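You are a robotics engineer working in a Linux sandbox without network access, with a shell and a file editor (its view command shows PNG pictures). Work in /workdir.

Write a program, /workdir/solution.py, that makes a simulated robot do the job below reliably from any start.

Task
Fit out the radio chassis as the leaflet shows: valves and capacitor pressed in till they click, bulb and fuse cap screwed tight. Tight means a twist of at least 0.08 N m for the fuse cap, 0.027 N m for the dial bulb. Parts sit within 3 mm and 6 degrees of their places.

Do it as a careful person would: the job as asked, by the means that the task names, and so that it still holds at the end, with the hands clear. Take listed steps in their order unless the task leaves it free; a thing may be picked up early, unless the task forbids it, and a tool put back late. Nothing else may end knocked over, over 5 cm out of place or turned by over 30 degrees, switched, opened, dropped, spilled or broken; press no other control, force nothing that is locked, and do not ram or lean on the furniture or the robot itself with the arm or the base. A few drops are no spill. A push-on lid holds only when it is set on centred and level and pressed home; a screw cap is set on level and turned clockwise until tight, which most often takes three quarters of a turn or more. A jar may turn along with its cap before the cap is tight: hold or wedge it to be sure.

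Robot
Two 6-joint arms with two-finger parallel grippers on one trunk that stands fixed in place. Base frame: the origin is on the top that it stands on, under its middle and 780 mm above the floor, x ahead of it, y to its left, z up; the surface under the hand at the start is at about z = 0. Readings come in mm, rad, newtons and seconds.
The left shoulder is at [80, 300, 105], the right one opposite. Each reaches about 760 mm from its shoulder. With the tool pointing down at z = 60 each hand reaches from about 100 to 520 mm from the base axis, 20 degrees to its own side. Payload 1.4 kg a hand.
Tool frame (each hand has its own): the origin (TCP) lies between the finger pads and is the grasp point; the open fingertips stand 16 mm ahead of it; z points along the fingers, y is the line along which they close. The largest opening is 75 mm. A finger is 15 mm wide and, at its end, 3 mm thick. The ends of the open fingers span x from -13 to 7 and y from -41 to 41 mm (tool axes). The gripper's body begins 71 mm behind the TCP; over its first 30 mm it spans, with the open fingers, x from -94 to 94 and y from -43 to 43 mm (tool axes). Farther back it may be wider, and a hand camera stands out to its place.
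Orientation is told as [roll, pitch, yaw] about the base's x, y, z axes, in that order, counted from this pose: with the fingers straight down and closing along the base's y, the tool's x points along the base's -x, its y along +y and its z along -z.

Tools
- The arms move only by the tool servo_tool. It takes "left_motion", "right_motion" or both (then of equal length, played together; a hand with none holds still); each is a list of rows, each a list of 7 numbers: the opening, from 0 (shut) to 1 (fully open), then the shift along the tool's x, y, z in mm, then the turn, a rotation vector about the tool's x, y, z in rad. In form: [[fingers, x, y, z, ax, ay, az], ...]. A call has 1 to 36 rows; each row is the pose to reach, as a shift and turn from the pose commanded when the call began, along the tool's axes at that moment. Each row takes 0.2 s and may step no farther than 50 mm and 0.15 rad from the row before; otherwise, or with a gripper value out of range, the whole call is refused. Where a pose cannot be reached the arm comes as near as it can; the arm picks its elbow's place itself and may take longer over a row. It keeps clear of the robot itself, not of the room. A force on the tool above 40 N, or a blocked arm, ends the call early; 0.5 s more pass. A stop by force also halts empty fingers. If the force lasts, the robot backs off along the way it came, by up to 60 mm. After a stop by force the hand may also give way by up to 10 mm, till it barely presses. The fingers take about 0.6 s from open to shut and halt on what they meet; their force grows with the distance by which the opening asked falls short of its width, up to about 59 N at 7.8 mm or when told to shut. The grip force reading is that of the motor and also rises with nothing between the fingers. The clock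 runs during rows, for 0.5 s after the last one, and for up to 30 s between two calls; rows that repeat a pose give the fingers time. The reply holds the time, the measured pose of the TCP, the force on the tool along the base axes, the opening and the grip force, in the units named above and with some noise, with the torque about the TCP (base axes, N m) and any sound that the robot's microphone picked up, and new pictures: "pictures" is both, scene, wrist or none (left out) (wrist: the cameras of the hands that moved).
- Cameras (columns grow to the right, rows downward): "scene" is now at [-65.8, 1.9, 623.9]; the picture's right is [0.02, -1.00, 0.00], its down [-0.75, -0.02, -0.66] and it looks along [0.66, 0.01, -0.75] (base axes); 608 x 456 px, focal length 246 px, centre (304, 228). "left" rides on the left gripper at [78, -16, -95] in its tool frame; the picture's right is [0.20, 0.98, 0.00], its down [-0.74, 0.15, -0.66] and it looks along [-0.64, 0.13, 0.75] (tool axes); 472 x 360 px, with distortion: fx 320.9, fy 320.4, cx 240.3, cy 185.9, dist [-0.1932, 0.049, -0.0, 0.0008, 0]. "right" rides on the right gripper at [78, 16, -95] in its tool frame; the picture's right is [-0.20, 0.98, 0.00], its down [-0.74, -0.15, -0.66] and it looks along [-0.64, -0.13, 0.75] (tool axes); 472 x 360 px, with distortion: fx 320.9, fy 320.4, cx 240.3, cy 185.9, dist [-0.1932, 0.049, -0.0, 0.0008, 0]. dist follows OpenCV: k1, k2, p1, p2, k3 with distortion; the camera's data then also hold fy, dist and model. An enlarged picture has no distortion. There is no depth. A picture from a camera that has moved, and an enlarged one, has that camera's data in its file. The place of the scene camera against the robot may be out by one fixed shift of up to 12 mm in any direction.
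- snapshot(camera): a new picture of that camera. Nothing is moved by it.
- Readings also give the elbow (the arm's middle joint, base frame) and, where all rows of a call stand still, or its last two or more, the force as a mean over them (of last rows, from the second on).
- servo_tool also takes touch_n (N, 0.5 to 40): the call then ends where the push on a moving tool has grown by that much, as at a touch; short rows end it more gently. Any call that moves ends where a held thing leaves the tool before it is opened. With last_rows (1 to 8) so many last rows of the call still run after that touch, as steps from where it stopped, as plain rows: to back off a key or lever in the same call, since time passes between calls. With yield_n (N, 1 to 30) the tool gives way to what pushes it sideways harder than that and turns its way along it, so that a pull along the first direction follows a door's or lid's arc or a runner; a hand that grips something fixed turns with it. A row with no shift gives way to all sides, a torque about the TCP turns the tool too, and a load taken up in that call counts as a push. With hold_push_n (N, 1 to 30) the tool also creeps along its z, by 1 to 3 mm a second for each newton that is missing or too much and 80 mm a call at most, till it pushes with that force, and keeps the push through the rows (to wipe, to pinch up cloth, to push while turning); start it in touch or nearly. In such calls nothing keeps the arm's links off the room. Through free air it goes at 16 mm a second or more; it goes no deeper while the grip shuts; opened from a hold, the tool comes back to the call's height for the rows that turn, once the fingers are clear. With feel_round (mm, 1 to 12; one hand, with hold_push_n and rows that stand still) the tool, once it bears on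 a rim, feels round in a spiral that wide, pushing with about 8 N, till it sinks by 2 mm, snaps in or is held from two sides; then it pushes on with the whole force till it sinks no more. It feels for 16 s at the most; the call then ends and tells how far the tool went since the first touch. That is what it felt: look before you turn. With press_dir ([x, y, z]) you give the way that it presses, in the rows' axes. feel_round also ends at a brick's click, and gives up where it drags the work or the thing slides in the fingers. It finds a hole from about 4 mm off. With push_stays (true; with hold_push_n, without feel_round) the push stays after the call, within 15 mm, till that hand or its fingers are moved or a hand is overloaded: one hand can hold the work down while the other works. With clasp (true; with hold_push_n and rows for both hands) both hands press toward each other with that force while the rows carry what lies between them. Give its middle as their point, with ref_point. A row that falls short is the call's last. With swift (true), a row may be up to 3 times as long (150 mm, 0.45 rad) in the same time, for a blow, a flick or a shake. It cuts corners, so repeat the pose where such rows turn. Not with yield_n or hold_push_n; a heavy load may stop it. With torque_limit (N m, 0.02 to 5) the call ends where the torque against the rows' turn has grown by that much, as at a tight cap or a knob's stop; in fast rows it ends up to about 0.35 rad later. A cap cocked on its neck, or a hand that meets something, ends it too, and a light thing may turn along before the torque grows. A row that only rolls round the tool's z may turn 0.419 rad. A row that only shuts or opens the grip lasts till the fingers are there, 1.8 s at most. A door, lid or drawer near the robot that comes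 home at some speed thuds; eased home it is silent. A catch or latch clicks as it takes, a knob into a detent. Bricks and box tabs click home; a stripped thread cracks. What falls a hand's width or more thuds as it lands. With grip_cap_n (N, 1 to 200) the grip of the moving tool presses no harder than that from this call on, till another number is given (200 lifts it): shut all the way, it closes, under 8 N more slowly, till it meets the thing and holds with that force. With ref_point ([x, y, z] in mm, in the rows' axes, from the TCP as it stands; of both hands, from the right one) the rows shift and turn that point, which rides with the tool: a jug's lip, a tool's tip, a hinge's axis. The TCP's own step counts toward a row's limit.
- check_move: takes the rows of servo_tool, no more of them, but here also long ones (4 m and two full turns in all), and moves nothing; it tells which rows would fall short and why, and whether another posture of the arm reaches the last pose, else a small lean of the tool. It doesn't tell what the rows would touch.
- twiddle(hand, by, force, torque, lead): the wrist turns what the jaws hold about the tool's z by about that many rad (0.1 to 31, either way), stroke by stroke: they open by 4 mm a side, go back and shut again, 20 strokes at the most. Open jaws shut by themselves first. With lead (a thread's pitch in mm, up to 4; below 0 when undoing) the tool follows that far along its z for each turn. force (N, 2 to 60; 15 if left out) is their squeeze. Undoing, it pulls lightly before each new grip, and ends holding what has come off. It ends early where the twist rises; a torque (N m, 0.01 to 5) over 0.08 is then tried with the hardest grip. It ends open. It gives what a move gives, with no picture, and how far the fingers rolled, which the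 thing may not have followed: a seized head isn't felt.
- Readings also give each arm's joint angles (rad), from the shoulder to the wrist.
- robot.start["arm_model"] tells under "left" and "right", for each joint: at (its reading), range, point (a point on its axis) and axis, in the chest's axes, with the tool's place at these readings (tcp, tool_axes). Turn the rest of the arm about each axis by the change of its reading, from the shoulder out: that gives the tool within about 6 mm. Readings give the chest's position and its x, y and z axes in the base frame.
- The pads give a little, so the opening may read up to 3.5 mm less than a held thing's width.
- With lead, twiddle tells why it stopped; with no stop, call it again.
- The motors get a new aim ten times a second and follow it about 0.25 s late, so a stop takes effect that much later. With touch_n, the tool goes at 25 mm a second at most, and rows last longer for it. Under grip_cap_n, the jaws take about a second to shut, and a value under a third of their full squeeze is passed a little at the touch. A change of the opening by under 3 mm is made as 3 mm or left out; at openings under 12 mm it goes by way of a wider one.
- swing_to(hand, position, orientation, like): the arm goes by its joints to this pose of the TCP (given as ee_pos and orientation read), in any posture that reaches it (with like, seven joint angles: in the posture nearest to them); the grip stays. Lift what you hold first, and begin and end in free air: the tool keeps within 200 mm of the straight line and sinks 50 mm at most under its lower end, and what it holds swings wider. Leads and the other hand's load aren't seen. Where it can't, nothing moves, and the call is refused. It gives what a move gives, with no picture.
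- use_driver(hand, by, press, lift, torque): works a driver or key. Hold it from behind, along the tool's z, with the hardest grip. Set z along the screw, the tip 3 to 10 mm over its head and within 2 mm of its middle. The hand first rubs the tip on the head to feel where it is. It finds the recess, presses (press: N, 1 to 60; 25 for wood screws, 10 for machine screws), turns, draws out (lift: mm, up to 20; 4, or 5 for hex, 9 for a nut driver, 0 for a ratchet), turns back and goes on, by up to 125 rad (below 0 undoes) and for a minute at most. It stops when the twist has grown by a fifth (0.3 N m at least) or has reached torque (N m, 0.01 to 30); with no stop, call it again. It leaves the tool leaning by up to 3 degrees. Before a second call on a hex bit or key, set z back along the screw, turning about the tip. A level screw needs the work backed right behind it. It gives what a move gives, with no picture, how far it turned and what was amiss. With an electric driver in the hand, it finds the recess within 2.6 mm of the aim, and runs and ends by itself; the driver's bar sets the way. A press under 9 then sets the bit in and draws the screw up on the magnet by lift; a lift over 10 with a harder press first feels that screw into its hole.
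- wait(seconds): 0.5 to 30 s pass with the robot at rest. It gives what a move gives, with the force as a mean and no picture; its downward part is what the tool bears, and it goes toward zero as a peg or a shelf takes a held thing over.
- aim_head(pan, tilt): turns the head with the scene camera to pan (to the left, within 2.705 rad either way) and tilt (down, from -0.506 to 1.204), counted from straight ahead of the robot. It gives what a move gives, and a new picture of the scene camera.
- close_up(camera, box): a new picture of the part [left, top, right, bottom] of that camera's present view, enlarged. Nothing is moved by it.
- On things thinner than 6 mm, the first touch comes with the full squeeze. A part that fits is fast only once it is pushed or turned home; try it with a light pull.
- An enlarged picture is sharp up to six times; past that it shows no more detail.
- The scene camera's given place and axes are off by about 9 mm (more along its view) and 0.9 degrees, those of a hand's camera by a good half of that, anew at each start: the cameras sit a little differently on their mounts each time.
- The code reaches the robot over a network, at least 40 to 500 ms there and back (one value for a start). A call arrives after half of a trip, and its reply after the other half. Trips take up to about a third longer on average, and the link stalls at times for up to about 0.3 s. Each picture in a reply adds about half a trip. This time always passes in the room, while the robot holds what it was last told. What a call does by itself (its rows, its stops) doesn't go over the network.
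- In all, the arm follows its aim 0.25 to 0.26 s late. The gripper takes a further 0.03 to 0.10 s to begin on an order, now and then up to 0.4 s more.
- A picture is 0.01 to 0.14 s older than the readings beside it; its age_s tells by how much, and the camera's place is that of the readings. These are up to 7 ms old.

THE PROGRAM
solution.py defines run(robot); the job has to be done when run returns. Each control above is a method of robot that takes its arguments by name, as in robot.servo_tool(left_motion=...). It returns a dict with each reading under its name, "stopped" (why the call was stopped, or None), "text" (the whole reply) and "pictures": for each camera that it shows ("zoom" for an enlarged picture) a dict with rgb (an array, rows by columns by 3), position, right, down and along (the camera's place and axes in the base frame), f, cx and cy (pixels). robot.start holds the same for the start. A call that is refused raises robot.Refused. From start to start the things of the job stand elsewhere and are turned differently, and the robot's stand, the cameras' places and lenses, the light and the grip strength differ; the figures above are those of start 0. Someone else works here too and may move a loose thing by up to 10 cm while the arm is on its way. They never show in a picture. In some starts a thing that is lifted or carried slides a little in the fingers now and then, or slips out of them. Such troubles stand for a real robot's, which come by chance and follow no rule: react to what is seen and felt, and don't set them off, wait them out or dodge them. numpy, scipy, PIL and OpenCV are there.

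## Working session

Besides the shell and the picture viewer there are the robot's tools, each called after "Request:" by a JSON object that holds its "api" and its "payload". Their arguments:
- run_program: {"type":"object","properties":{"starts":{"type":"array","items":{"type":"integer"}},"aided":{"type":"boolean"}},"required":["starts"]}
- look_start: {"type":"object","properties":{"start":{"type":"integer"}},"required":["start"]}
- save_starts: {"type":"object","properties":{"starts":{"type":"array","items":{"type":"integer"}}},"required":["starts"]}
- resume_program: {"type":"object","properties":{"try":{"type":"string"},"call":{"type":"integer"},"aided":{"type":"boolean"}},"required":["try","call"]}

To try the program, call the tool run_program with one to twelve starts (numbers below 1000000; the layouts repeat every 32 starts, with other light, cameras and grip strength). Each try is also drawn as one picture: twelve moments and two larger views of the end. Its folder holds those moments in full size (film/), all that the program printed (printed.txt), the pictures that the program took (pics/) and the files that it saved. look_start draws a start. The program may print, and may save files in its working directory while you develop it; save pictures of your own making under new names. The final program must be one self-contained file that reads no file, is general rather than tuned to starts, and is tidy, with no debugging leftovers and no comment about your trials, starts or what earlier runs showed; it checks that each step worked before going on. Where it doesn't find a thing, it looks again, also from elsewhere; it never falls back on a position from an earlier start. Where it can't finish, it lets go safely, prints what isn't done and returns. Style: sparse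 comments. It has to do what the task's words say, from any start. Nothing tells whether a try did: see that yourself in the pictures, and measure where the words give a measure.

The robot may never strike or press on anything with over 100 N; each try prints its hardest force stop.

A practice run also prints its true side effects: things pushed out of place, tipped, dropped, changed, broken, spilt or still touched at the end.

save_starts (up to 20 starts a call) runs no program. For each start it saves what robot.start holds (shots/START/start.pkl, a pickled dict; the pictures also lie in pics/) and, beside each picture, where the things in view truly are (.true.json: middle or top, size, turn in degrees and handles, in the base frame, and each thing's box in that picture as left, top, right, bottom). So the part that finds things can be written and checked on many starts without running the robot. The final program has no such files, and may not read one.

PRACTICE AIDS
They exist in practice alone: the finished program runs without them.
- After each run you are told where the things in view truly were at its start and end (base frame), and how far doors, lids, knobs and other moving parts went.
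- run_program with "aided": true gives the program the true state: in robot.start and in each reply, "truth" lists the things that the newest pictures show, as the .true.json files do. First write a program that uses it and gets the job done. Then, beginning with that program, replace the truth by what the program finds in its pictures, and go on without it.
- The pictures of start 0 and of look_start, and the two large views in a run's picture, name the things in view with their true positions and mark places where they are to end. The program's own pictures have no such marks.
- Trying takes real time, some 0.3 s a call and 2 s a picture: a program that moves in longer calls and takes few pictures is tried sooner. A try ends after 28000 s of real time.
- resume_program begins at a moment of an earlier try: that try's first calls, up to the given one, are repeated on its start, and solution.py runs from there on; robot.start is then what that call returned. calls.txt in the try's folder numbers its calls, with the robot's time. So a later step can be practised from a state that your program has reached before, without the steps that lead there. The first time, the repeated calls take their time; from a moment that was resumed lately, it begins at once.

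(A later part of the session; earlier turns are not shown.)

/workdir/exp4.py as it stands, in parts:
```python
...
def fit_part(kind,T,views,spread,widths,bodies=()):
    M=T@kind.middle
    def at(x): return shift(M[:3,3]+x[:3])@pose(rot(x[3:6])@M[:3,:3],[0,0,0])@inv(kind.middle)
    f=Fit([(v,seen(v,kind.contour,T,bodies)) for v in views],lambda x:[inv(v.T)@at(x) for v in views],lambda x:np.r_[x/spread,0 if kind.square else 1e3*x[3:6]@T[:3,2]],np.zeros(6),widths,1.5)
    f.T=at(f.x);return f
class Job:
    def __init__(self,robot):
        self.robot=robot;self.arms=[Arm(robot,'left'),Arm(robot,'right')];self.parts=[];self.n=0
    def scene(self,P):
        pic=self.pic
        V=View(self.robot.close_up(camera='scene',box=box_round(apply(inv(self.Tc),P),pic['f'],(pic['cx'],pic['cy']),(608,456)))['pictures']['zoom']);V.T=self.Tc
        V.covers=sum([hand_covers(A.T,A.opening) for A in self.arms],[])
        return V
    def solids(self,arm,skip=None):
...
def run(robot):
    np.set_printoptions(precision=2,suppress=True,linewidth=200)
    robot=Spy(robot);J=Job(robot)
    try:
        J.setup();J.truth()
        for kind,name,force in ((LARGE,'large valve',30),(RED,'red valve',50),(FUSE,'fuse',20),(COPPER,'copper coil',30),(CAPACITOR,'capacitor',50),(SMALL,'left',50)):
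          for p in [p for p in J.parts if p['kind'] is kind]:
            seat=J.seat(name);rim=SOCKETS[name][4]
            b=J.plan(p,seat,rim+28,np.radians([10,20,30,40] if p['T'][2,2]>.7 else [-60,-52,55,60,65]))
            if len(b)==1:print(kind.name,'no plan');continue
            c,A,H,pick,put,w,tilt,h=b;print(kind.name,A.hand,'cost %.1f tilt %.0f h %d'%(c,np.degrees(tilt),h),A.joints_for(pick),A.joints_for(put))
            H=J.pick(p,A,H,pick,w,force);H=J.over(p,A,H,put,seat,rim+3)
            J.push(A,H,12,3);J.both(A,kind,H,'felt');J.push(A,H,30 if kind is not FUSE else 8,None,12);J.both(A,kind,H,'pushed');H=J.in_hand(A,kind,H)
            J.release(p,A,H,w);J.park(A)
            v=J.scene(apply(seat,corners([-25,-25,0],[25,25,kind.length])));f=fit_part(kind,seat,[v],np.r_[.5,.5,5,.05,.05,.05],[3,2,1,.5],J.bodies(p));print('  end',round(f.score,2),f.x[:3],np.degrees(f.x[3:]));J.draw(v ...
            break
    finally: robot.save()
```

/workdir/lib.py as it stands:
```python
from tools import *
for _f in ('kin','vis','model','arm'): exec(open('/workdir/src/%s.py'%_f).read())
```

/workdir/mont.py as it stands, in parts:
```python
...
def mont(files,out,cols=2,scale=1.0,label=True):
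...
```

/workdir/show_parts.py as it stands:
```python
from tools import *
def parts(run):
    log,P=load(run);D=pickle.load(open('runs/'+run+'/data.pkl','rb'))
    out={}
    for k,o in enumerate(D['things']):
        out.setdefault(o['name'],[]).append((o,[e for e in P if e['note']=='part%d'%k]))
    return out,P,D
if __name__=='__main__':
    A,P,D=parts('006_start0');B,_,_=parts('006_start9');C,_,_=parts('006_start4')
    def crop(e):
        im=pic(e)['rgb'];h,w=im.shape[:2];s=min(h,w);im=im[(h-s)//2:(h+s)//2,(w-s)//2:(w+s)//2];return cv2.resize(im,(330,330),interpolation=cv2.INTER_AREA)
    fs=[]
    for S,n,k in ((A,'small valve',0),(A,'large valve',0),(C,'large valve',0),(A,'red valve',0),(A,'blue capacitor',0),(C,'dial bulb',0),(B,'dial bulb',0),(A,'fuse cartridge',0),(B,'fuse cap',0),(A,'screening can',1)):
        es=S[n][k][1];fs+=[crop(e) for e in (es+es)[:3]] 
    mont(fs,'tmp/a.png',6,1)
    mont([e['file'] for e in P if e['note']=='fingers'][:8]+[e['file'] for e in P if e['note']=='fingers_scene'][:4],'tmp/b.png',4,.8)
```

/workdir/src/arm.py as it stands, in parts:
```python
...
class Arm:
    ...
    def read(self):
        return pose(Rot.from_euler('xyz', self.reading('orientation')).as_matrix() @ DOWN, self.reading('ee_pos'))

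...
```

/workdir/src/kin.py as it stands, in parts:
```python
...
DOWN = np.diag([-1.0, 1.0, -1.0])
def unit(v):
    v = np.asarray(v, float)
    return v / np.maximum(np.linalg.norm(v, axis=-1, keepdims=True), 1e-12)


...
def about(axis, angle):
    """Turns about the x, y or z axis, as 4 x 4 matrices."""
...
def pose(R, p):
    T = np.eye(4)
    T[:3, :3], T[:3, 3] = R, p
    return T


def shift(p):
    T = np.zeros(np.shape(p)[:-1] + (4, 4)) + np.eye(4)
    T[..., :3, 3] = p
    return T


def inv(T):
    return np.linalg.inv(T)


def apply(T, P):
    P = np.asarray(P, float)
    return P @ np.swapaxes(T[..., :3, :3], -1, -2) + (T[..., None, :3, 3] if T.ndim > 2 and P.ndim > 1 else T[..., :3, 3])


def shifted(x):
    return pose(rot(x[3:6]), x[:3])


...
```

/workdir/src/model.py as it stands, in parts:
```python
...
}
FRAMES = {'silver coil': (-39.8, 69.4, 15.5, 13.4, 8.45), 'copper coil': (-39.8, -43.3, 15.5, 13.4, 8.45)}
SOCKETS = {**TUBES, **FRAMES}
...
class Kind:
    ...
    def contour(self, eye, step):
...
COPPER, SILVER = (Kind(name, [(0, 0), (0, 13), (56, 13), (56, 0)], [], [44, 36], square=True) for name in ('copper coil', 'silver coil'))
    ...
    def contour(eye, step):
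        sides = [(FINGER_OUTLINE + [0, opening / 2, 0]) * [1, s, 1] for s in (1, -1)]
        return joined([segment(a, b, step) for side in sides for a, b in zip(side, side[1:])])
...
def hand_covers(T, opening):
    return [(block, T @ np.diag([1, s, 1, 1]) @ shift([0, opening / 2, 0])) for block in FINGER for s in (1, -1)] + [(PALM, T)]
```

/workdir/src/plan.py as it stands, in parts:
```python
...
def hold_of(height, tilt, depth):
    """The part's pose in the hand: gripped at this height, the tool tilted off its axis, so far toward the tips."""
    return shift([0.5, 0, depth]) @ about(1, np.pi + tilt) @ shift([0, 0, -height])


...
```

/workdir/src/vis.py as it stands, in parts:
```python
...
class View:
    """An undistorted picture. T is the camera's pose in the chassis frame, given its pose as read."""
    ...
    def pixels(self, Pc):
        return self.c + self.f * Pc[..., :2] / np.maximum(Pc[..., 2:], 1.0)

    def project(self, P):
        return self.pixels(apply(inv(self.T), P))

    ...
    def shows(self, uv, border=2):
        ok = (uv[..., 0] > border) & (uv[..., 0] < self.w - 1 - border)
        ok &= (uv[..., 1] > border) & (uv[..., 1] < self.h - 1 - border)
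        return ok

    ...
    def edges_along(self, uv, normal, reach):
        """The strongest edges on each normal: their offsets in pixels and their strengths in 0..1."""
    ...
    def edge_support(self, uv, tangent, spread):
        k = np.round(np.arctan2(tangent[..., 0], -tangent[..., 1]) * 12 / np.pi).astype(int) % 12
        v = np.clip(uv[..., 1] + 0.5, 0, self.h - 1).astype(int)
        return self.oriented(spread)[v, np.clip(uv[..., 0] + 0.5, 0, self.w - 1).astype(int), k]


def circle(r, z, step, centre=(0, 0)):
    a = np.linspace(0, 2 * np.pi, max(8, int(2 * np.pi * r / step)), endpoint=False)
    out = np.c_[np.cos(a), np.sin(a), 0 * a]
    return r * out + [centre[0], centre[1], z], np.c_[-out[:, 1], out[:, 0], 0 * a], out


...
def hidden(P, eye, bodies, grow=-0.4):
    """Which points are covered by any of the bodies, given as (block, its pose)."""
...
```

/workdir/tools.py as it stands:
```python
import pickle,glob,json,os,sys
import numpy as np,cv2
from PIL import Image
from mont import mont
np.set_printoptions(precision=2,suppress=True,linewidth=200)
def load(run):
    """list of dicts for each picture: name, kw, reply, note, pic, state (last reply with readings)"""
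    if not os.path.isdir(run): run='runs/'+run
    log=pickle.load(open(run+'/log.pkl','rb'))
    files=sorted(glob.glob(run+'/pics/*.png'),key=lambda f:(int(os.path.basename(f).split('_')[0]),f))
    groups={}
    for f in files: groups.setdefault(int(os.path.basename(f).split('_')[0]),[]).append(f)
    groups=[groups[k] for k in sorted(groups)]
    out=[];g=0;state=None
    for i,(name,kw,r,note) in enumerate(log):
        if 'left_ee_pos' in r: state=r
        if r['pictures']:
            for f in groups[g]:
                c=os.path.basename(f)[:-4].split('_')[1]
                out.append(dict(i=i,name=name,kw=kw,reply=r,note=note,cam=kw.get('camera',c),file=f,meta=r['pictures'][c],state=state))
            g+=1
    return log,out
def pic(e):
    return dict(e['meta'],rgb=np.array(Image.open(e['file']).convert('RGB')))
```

View /workdir/tmp/a.png

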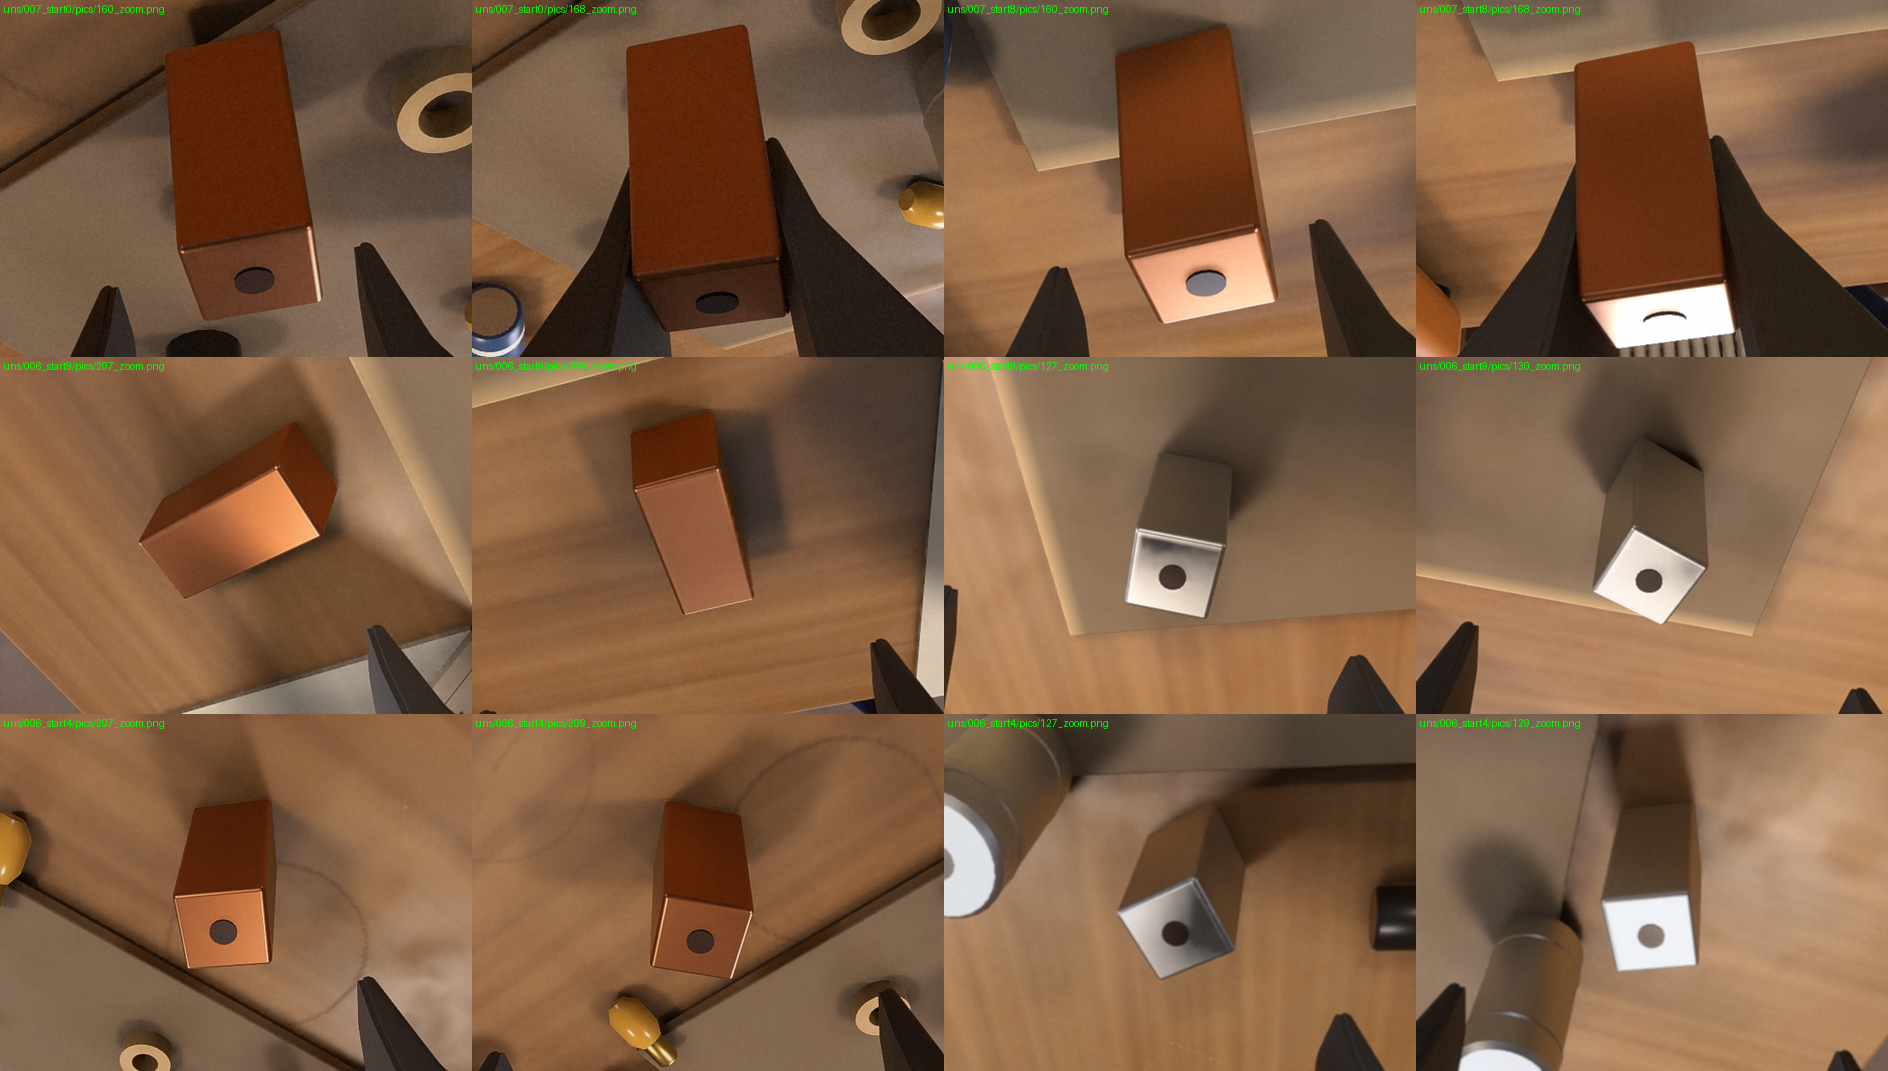

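```bash
cd /workdir && cat > cal_coil.py <<'E'
from lib import *
from show_parts import parts
exec(open('exp4.py').read().split('class Job')[0])
def coil_edges(p,eye,step=None):
    a,L,rho,dr,dz=p;lo=np.array([-a+rho,-a+rho,rho]);hi=np.array([a-rho,a-rho,L-rho]);ends=(lo,hi);Ps=[];Ts=[];ids=[]
    for k in range(3):
        i,j=(k+1)%3,(k+2)%3
        for si in (0,1):
            for sj in (0,1):
                vi=(eye[i]-ends[si][i])*(si-.5)>1;vj=(eye[j]-ends[sj][j])*(sj-.5)>1
                if not(vi or vj):continue
                A,B=lo.copy(),hi.copy();A[i]=B[i]=ends[si][i];A[j]=B[j]=ends[sj][j]
                out=np.zeros(3);out[i]=si-.5;out[j]=sj-.5
                if vi and vj: continue
                n=unit(np.cross(B-A,eye-A));n=n*np.sign(n@out)
                t=np.linspace(.08,.92,24 if k==2 else 12)[:,None];Ps.append(A+t*(B-A)+rho*n);Ts.append(np.tile(unit(B-A),(len(t),1)))
    if eye[2]>L+5:
        P,t,out=circle(4.5,dz,1.2);P[:,:2]*=dr/4.5;P[:,2]=np.where(out@eye>0,L,dz);Ps.append(P);Ts.append(t)
    return np.vstack(Ps),np.vstack(Ts)
# instances: list of views with initial rel pose
S=[]
for run in ('006_start0','006_start9','006_start4'):
    A,P,D=parts(run);cam={i:T for i,T,_ in D['views']}
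    for n in ('copper coil','silver coil'):
        if n not in A:continue
        o,es=A[n][0];c=apply(D['W'],o['centre'])-[1,0,2.5]
        for e in es[1:]:
            v=View(pic(e));v.T=cam[e['i']]
            Ts=[shift(c)@about(2,a)@inv(COPPER.middle) for a in np.arange(0,1.57,.1)] if o['tilt']<20 else [shift(c)@about(2,a)@about(1,np.pi/2)@inv(COPPER.middle) for a in np.arange(0,6.28,.1)]
            def sc(T):
                P,tt=COPPER.contour(apply(inv(T),v.T[:3,3]),2);uv=v.project(apply(T,P));return v.edge_support(uv,v.project(apply(T,P+.1*tt))-uv,6).mean()
            f=max((fit_part(COPPER,T,[v],np.r_[4,4,4,.03,.03,.2],[3,2,1,.6]) for T in sorted(Ts,key=sc)[-4:]),key=lambda f:f.score)
            print(run,n,round(f.score,2))
            if f.score>.55:S.append([v,inv(v.T)@f.T])
for run in ('007_start0','007_start8'):
    log,P=load(run);c=[e for e in P if e['cam']=='right'];st=pickle.load(open('shots/0/start.pkl','rb'))
    for e,back in ((c[-8],50),(c[-7],0)):
        v=View(pic(e));v.T=inv(read_:=pose(Rot.from_euler('xyz',e['state']['right_orientation']).as_matrix()@DOWN,e['state']['right_ee_pos']))@v.given
        cal=[-4.96,2.64,-10.45] if run.endswith('0') else [float(t) for t in [l for l in open('runs/'+run+'/printed.txt') if l.startswith('right fingers')][0].split('[')[-1].split(']')[0].split()]
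        v.T=v.T@shift(cal);v.covers=hand_covers(np.eye(4),e['state']['right_opening'])
        f=fit_part(COPPER,shift([0,0,back])@hold_of(36,.35,6),[v],np.r_[4,4,4,.05,.05,.05],[3,2,1,.6]);print(run,round(f.score,2));S.append([v,inv(v.T)@f.T])
p=np.array([13,55.5,1,4.5,56.2]);p0=p.copy();ps=np.array([.01,1,.5,.5,1])
for width in (1,.7,.5,.4,.3,.25,.25):
    H=np.diag(1/ps**2);b=(p0-p)/ps**2;up=[]
    for s in S:
        v,T=s;eye=inv(T)[:3,3];P,t=coil_edges(p,eye);uv=v.pixels(apply(T,P));d=v.pixels(apply(T,P+.1*t))-uv;n=unit(d[:,::-1]*[1,-1]);sc=v.f/T[2,3]
        at,pw=v.edges_along(uv,n,max(2.5,2.5*width*sc));sg=max(.8,width*sc);w=pw*np.exp(-.5*(at/sg)**2)*(v.shows(uv)&~hidden(apply(v.T@T,P),v.T[:3,3],v.covers,.3))[:,None];tot=w.sum(1);r=(w*at).sum(1)/(tot+1e-9);w=tot/(tot+.25)/sg**2/4
        J=np.array([((v.pixels(apply(T,coil_edges(p+1e-3*e,eye)[0]))-uv)*n).sum(1)/1e-3 for e in np.eye(5)]+[((v.pixels(apply(T@shifted(1e-4*e),P))-uv)*n).sum(1)/1e-4 for e in np.eye(6)]).T
        A=(J*w[:,None]).T@J;g=J.T@(w*r);A[5:,5:]+=np.diag(1/np.r_[3,3,3,.03,.03,.05]**2);Ci=inv(A[5:,5:]);H+=A[:5,:5]-A[:5,5:]@Ci@A[5:,:5];b+=g[:5]-A[:5,5:]@Ci@g[5:];up.append((Ci,A[5:,:5],g[5:]))
    dp=np.linalg.solve(H,b);p=p+dp
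    for s,(Ci,B,g) in zip(S,up):s[1]=s[1]@shifted(Ci@(g-B@dp))
    print(p,np.sqrt(np.diag(inv(H))))
ims=[]
for v,T in S[-6:]:
    im=cv2.resize(v.rgb.astype(np.uint8),None,fx=1.4,fy=1.4)
    for u in v.pixels(apply(T,coil_edges(p,inv(T)[:3,3])[0])):cv2.circle(im,tuple(np.round((u+.5)*1.4-.5).astype(int).tolist()),1,(0,255,0),-1)
    ims.append(im)
mont(ims,'tmp/a.png',3,1)
E
OMP_NUM_THREADS=1 python3 cal_coil.py
```

```text
006_start0 copper coil 0.91
006_start0 copper coil 0.86
006_start0 copper coil 0.88
006_start0 silver coil 0.77
006_start0 silver coil 0.77
006_start9 copper coil 0.85
006_start9 copper coil 0.86
006_start9 copper coil 0.88
006_start9 silver coil 0.75
006_start9 silver coil 0.71
006_start9 silver coil 0.69
006_start4 copper coil 0.88
006_start4 copper coil 0.87
006_start4 copper coil 0.8
006_start4 silver coil 0.74
006_start4 silver coil 0.79
006_start4 silver coil 0.69Traceback (most recent call last):
  File "/workdir/cal_coil.py", line 41, in <module>
    f=fit_part(COPPER,shift([0,0,back])@hold_of(36,.35,6),[v],np.r_[4,4,4,.05,.05,.05],[3,2,1,.6]);print(run,round(f.score,2));S.append([v,inv(v.T)@f.T])
                                        ^^^^^^^
NameError: name 'hold_of' is not defined
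```

View /workdir/tmp/a.png

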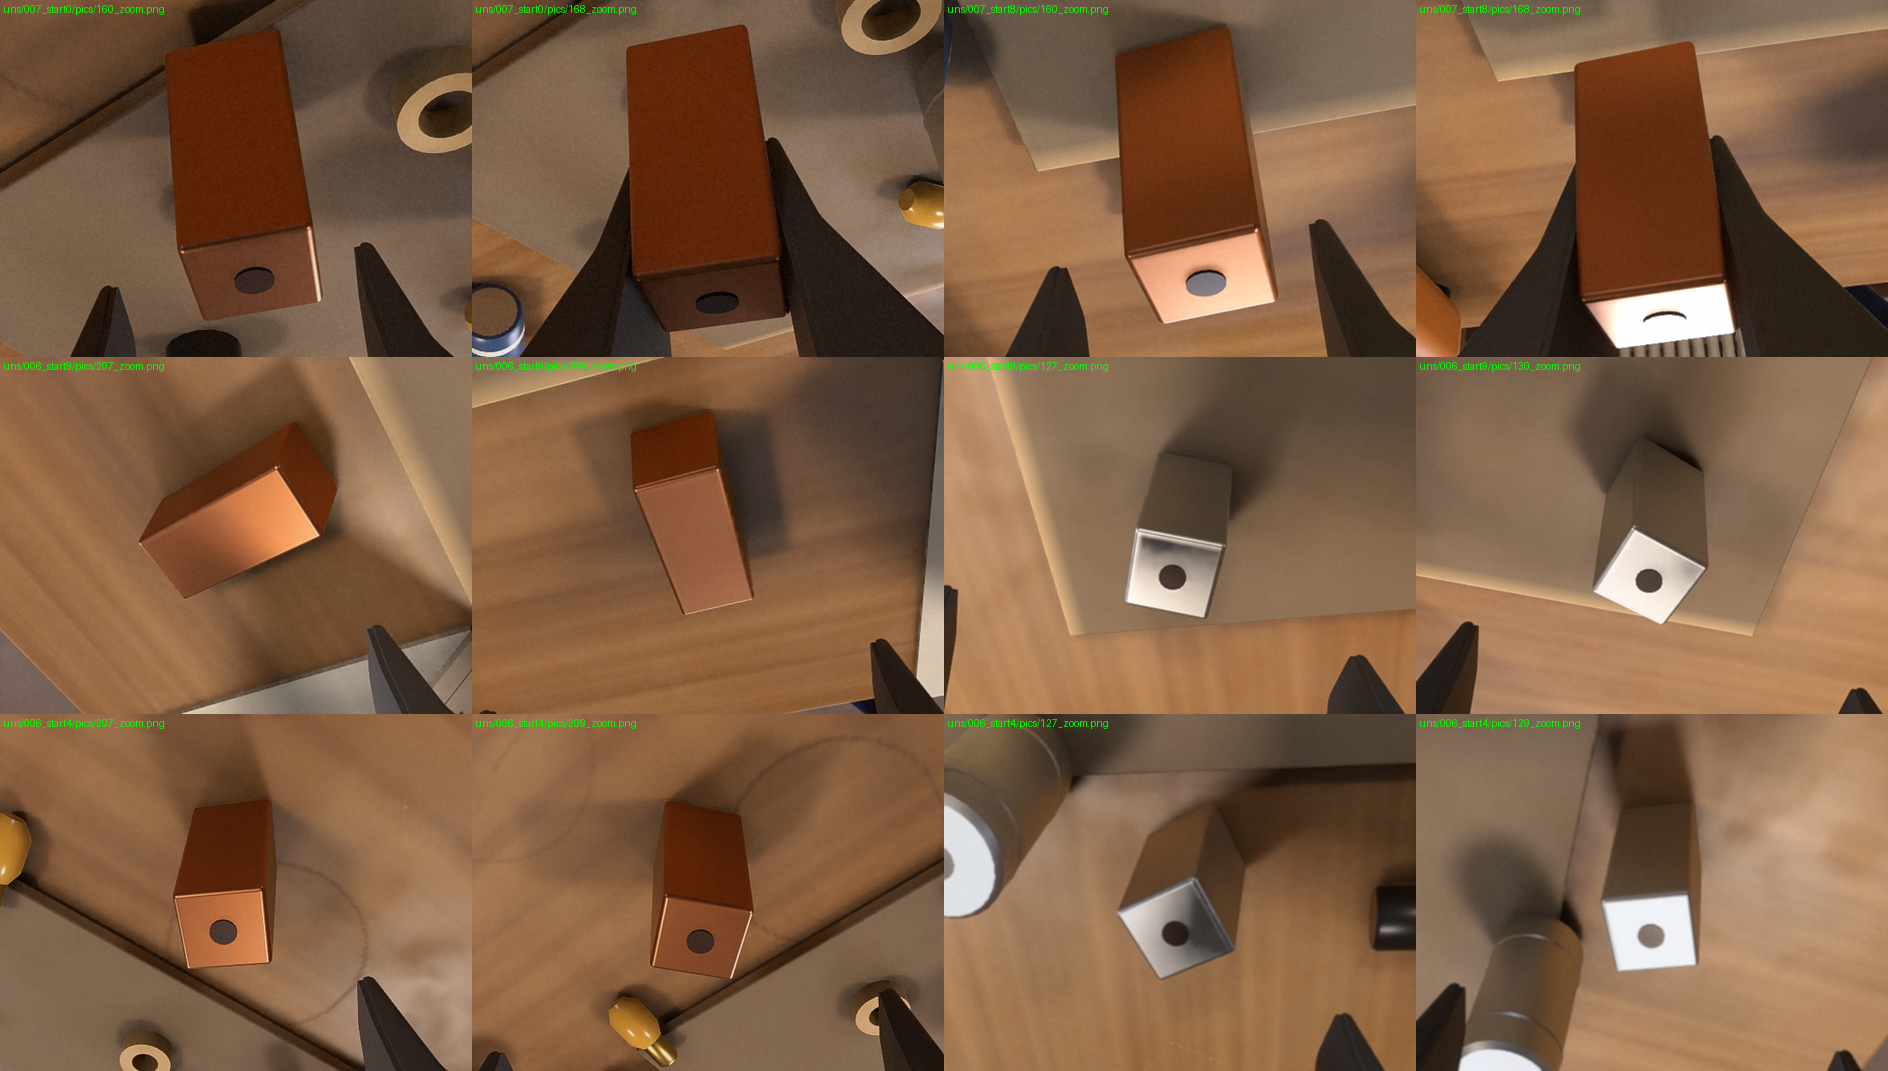

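```bash
cd /workdir && sed -i "s/'model','arm')/'model','arm','plan')/" lib.py && OMP_NUM_THREADS=1 python3 cal_coil.py | tail -8
```

```text
007_start8 0.84
[13.   56.15  0.63  4.04 56.83] [0.01 0.37 0.27 0.15 0.48]
[13.   56.26  0.62  3.93 57.19] [0.01 0.31 0.23 0.11 0.41]
[13.   56.21  0.68  3.89 57.23] [0.01 0.27 0.2  0.08 0.34]
[13.   56.14  0.77  3.89 57.14] [0.01 0.24 0.18 0.07 0.3 ]
[13.   56.13  0.89  3.88 57.12] [0.01 0.21 0.16 0.05 0.26]
[13.   56.12  0.99  3.88 57.09] [0.01 0.19 0.16 0.05 0.24]
[13.   56.13  1.08  3.87 57.07] [0.01 0.19 0.15 0.05 0.24]
```

```bash
cd /workdir && python3 - <<'E'
import json,glob
for s in range(16):
    th={}
    for f in glob.glob('shots/%d/pics/*.true.json'%s):
        j=json.load(open(f));j=j if isinstance(j,list) else j.get('things',j)
        for o in j: th[(o['name'],tuple(o['centre']))]=o
    cy=[o['centre'][1] for o in th.values() if o['name']=='radio chassis'][0]
    print(s,cy,[(o['name'][:9],o['centre'][0]-390,o['centre'][1]-cy,o['centre'][2],o.get('size'),o.get('yaw')) for o in th.values() if any(w in o['name'] for w in ('leaf','batt','wheel','embos'))])
E
python3 - <<'E'
from lib import *
fs=[]
for run in ('006_start0','006_start9','006_start4'):
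    log,P=load(run);t=[e for e in P if e['note']=='tiles'];D=pickle.load(open('runs/'+run+'/data.pkl','rb'))
    # rectify on board plane
    X,Y=np.meshgrid(np.arange(200,-260,-.8),np.arange(-120,-560,-.8),indexing='ij');Pp=np.stack([X,Y,0*X+6.2],-1);out=np.zeros(X.shape+(3,),np.uint8)
    for e in t:
        v=View(pic(e));v.T=D['Tc'];uv=v.project(Pp).astype(np.float32);m=v.shows(uv);out[m]=cv2.remap(v.rgb,uv,None,cv2.INTER_LINEAR)[m]
    for x in range(-250,200,50):cv2.line(out,(0,int((200-x)/.8)),(999,int((200-x)/.8)),(0,255,0) if x==0 else (0,110,0))
    for y in range(-550,-120,50):cv2.line(out,(int((-120-y)/.8),0),(int((-120-y)/.8),999),(0,255,0) if y==-300 else (0,110,0))
    fs.append(out)
mont(fs,'tmp/a.png',3,1.15)
E
```

```text
0 20.0 [('rechargea', -90.0, -460.0, 25.0, [26.0, 26.0, 50.0], -71.0), ('number wh', 115.0, -490.0, 52.0, None, None)]
1 -80.0 []
2 -80.0 [('radio lea', 215.0, 0.0, 133.0, [420.0, 193.0, 265.0], -90.0), ('number wh', 115.0, -490.0, 52.0, None, None)]
3 20.0 [('rechargea', -90.0, -460.0, 25.0, [26.0, 26.0, 50.0], -71.0), ('number wh', 115.0, -490.0, 52.0, None, None)]
4 -80.0 [('rechargea', -90.0, -460.0, 25.0, [26.0, 26.0, 50.0], -71.0), ('radio lea', 215.0, 0.0, 133.0, [420.0, 193.0, 265.0], -90.0)]
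5 20.0 [('rechargea', -90.0, -460.0, 25.0, [26.0, 26.0, 50.0], -71.0)]
6 20.0 [('rechargea', -90.0, -460.0, 25.0, [26.0, 26.0, 50.0], -71.0)]
7 20.0 [('rechargea', -90.0, -460.0, 25.0, [26.0, 26.0, 50.0], -71.0), ('number wh', 115.0, -490.0, 52.0, None, None)]
8 20.0 [('rechargea', -90.0, -460.0, 25.0, [26.0, 26.0, 50.0], -71.0), ('number wh', 115.0, -490.0, 52.0, None, None)]
9 -30.0 [('number wh', 115.0, -490.0, 52.0, None, None)]
10 -80.0 [('radio lea', 215.0, 0.0, 133.0, [420.0, 193.0, 265.0], -90.0)]
11 -80.0 [('radio lea', 215.0, 0.0, 133.0, [420.0, 193.0, 265.0], -90.0)]
12 20.0 [('rechargea', -90.0, -460.0, 25.0, [26.0, 26.0, 50.0], -71.0), ('number wh', 115.0, -490.0, 52.0, None, None), ('label emb', 137.0, -498.0, 43.0, [115.0, 265.0, 85.0], -90.0)]
13 70.0 [('rechargea', -90.0, -460.0, 25.0, [26.0, 26.0, 50.0], -71.0), ('number wh', 115.0, -490.0, 52.0, None, None)]
14 -80.0 [('radio lea', 215.0, 0.0, 133.0, [420.0, 193.0, 265.0], -90.0)]
15 -80.0 [('rechargea', -90.0, -460.0, 25.0, [26.0, 26.0, 50.0], -71.0), ('radio lea', 215.0, 0.0, 133.0, [420.0, 193.0, 265.0], -90.0)]
```

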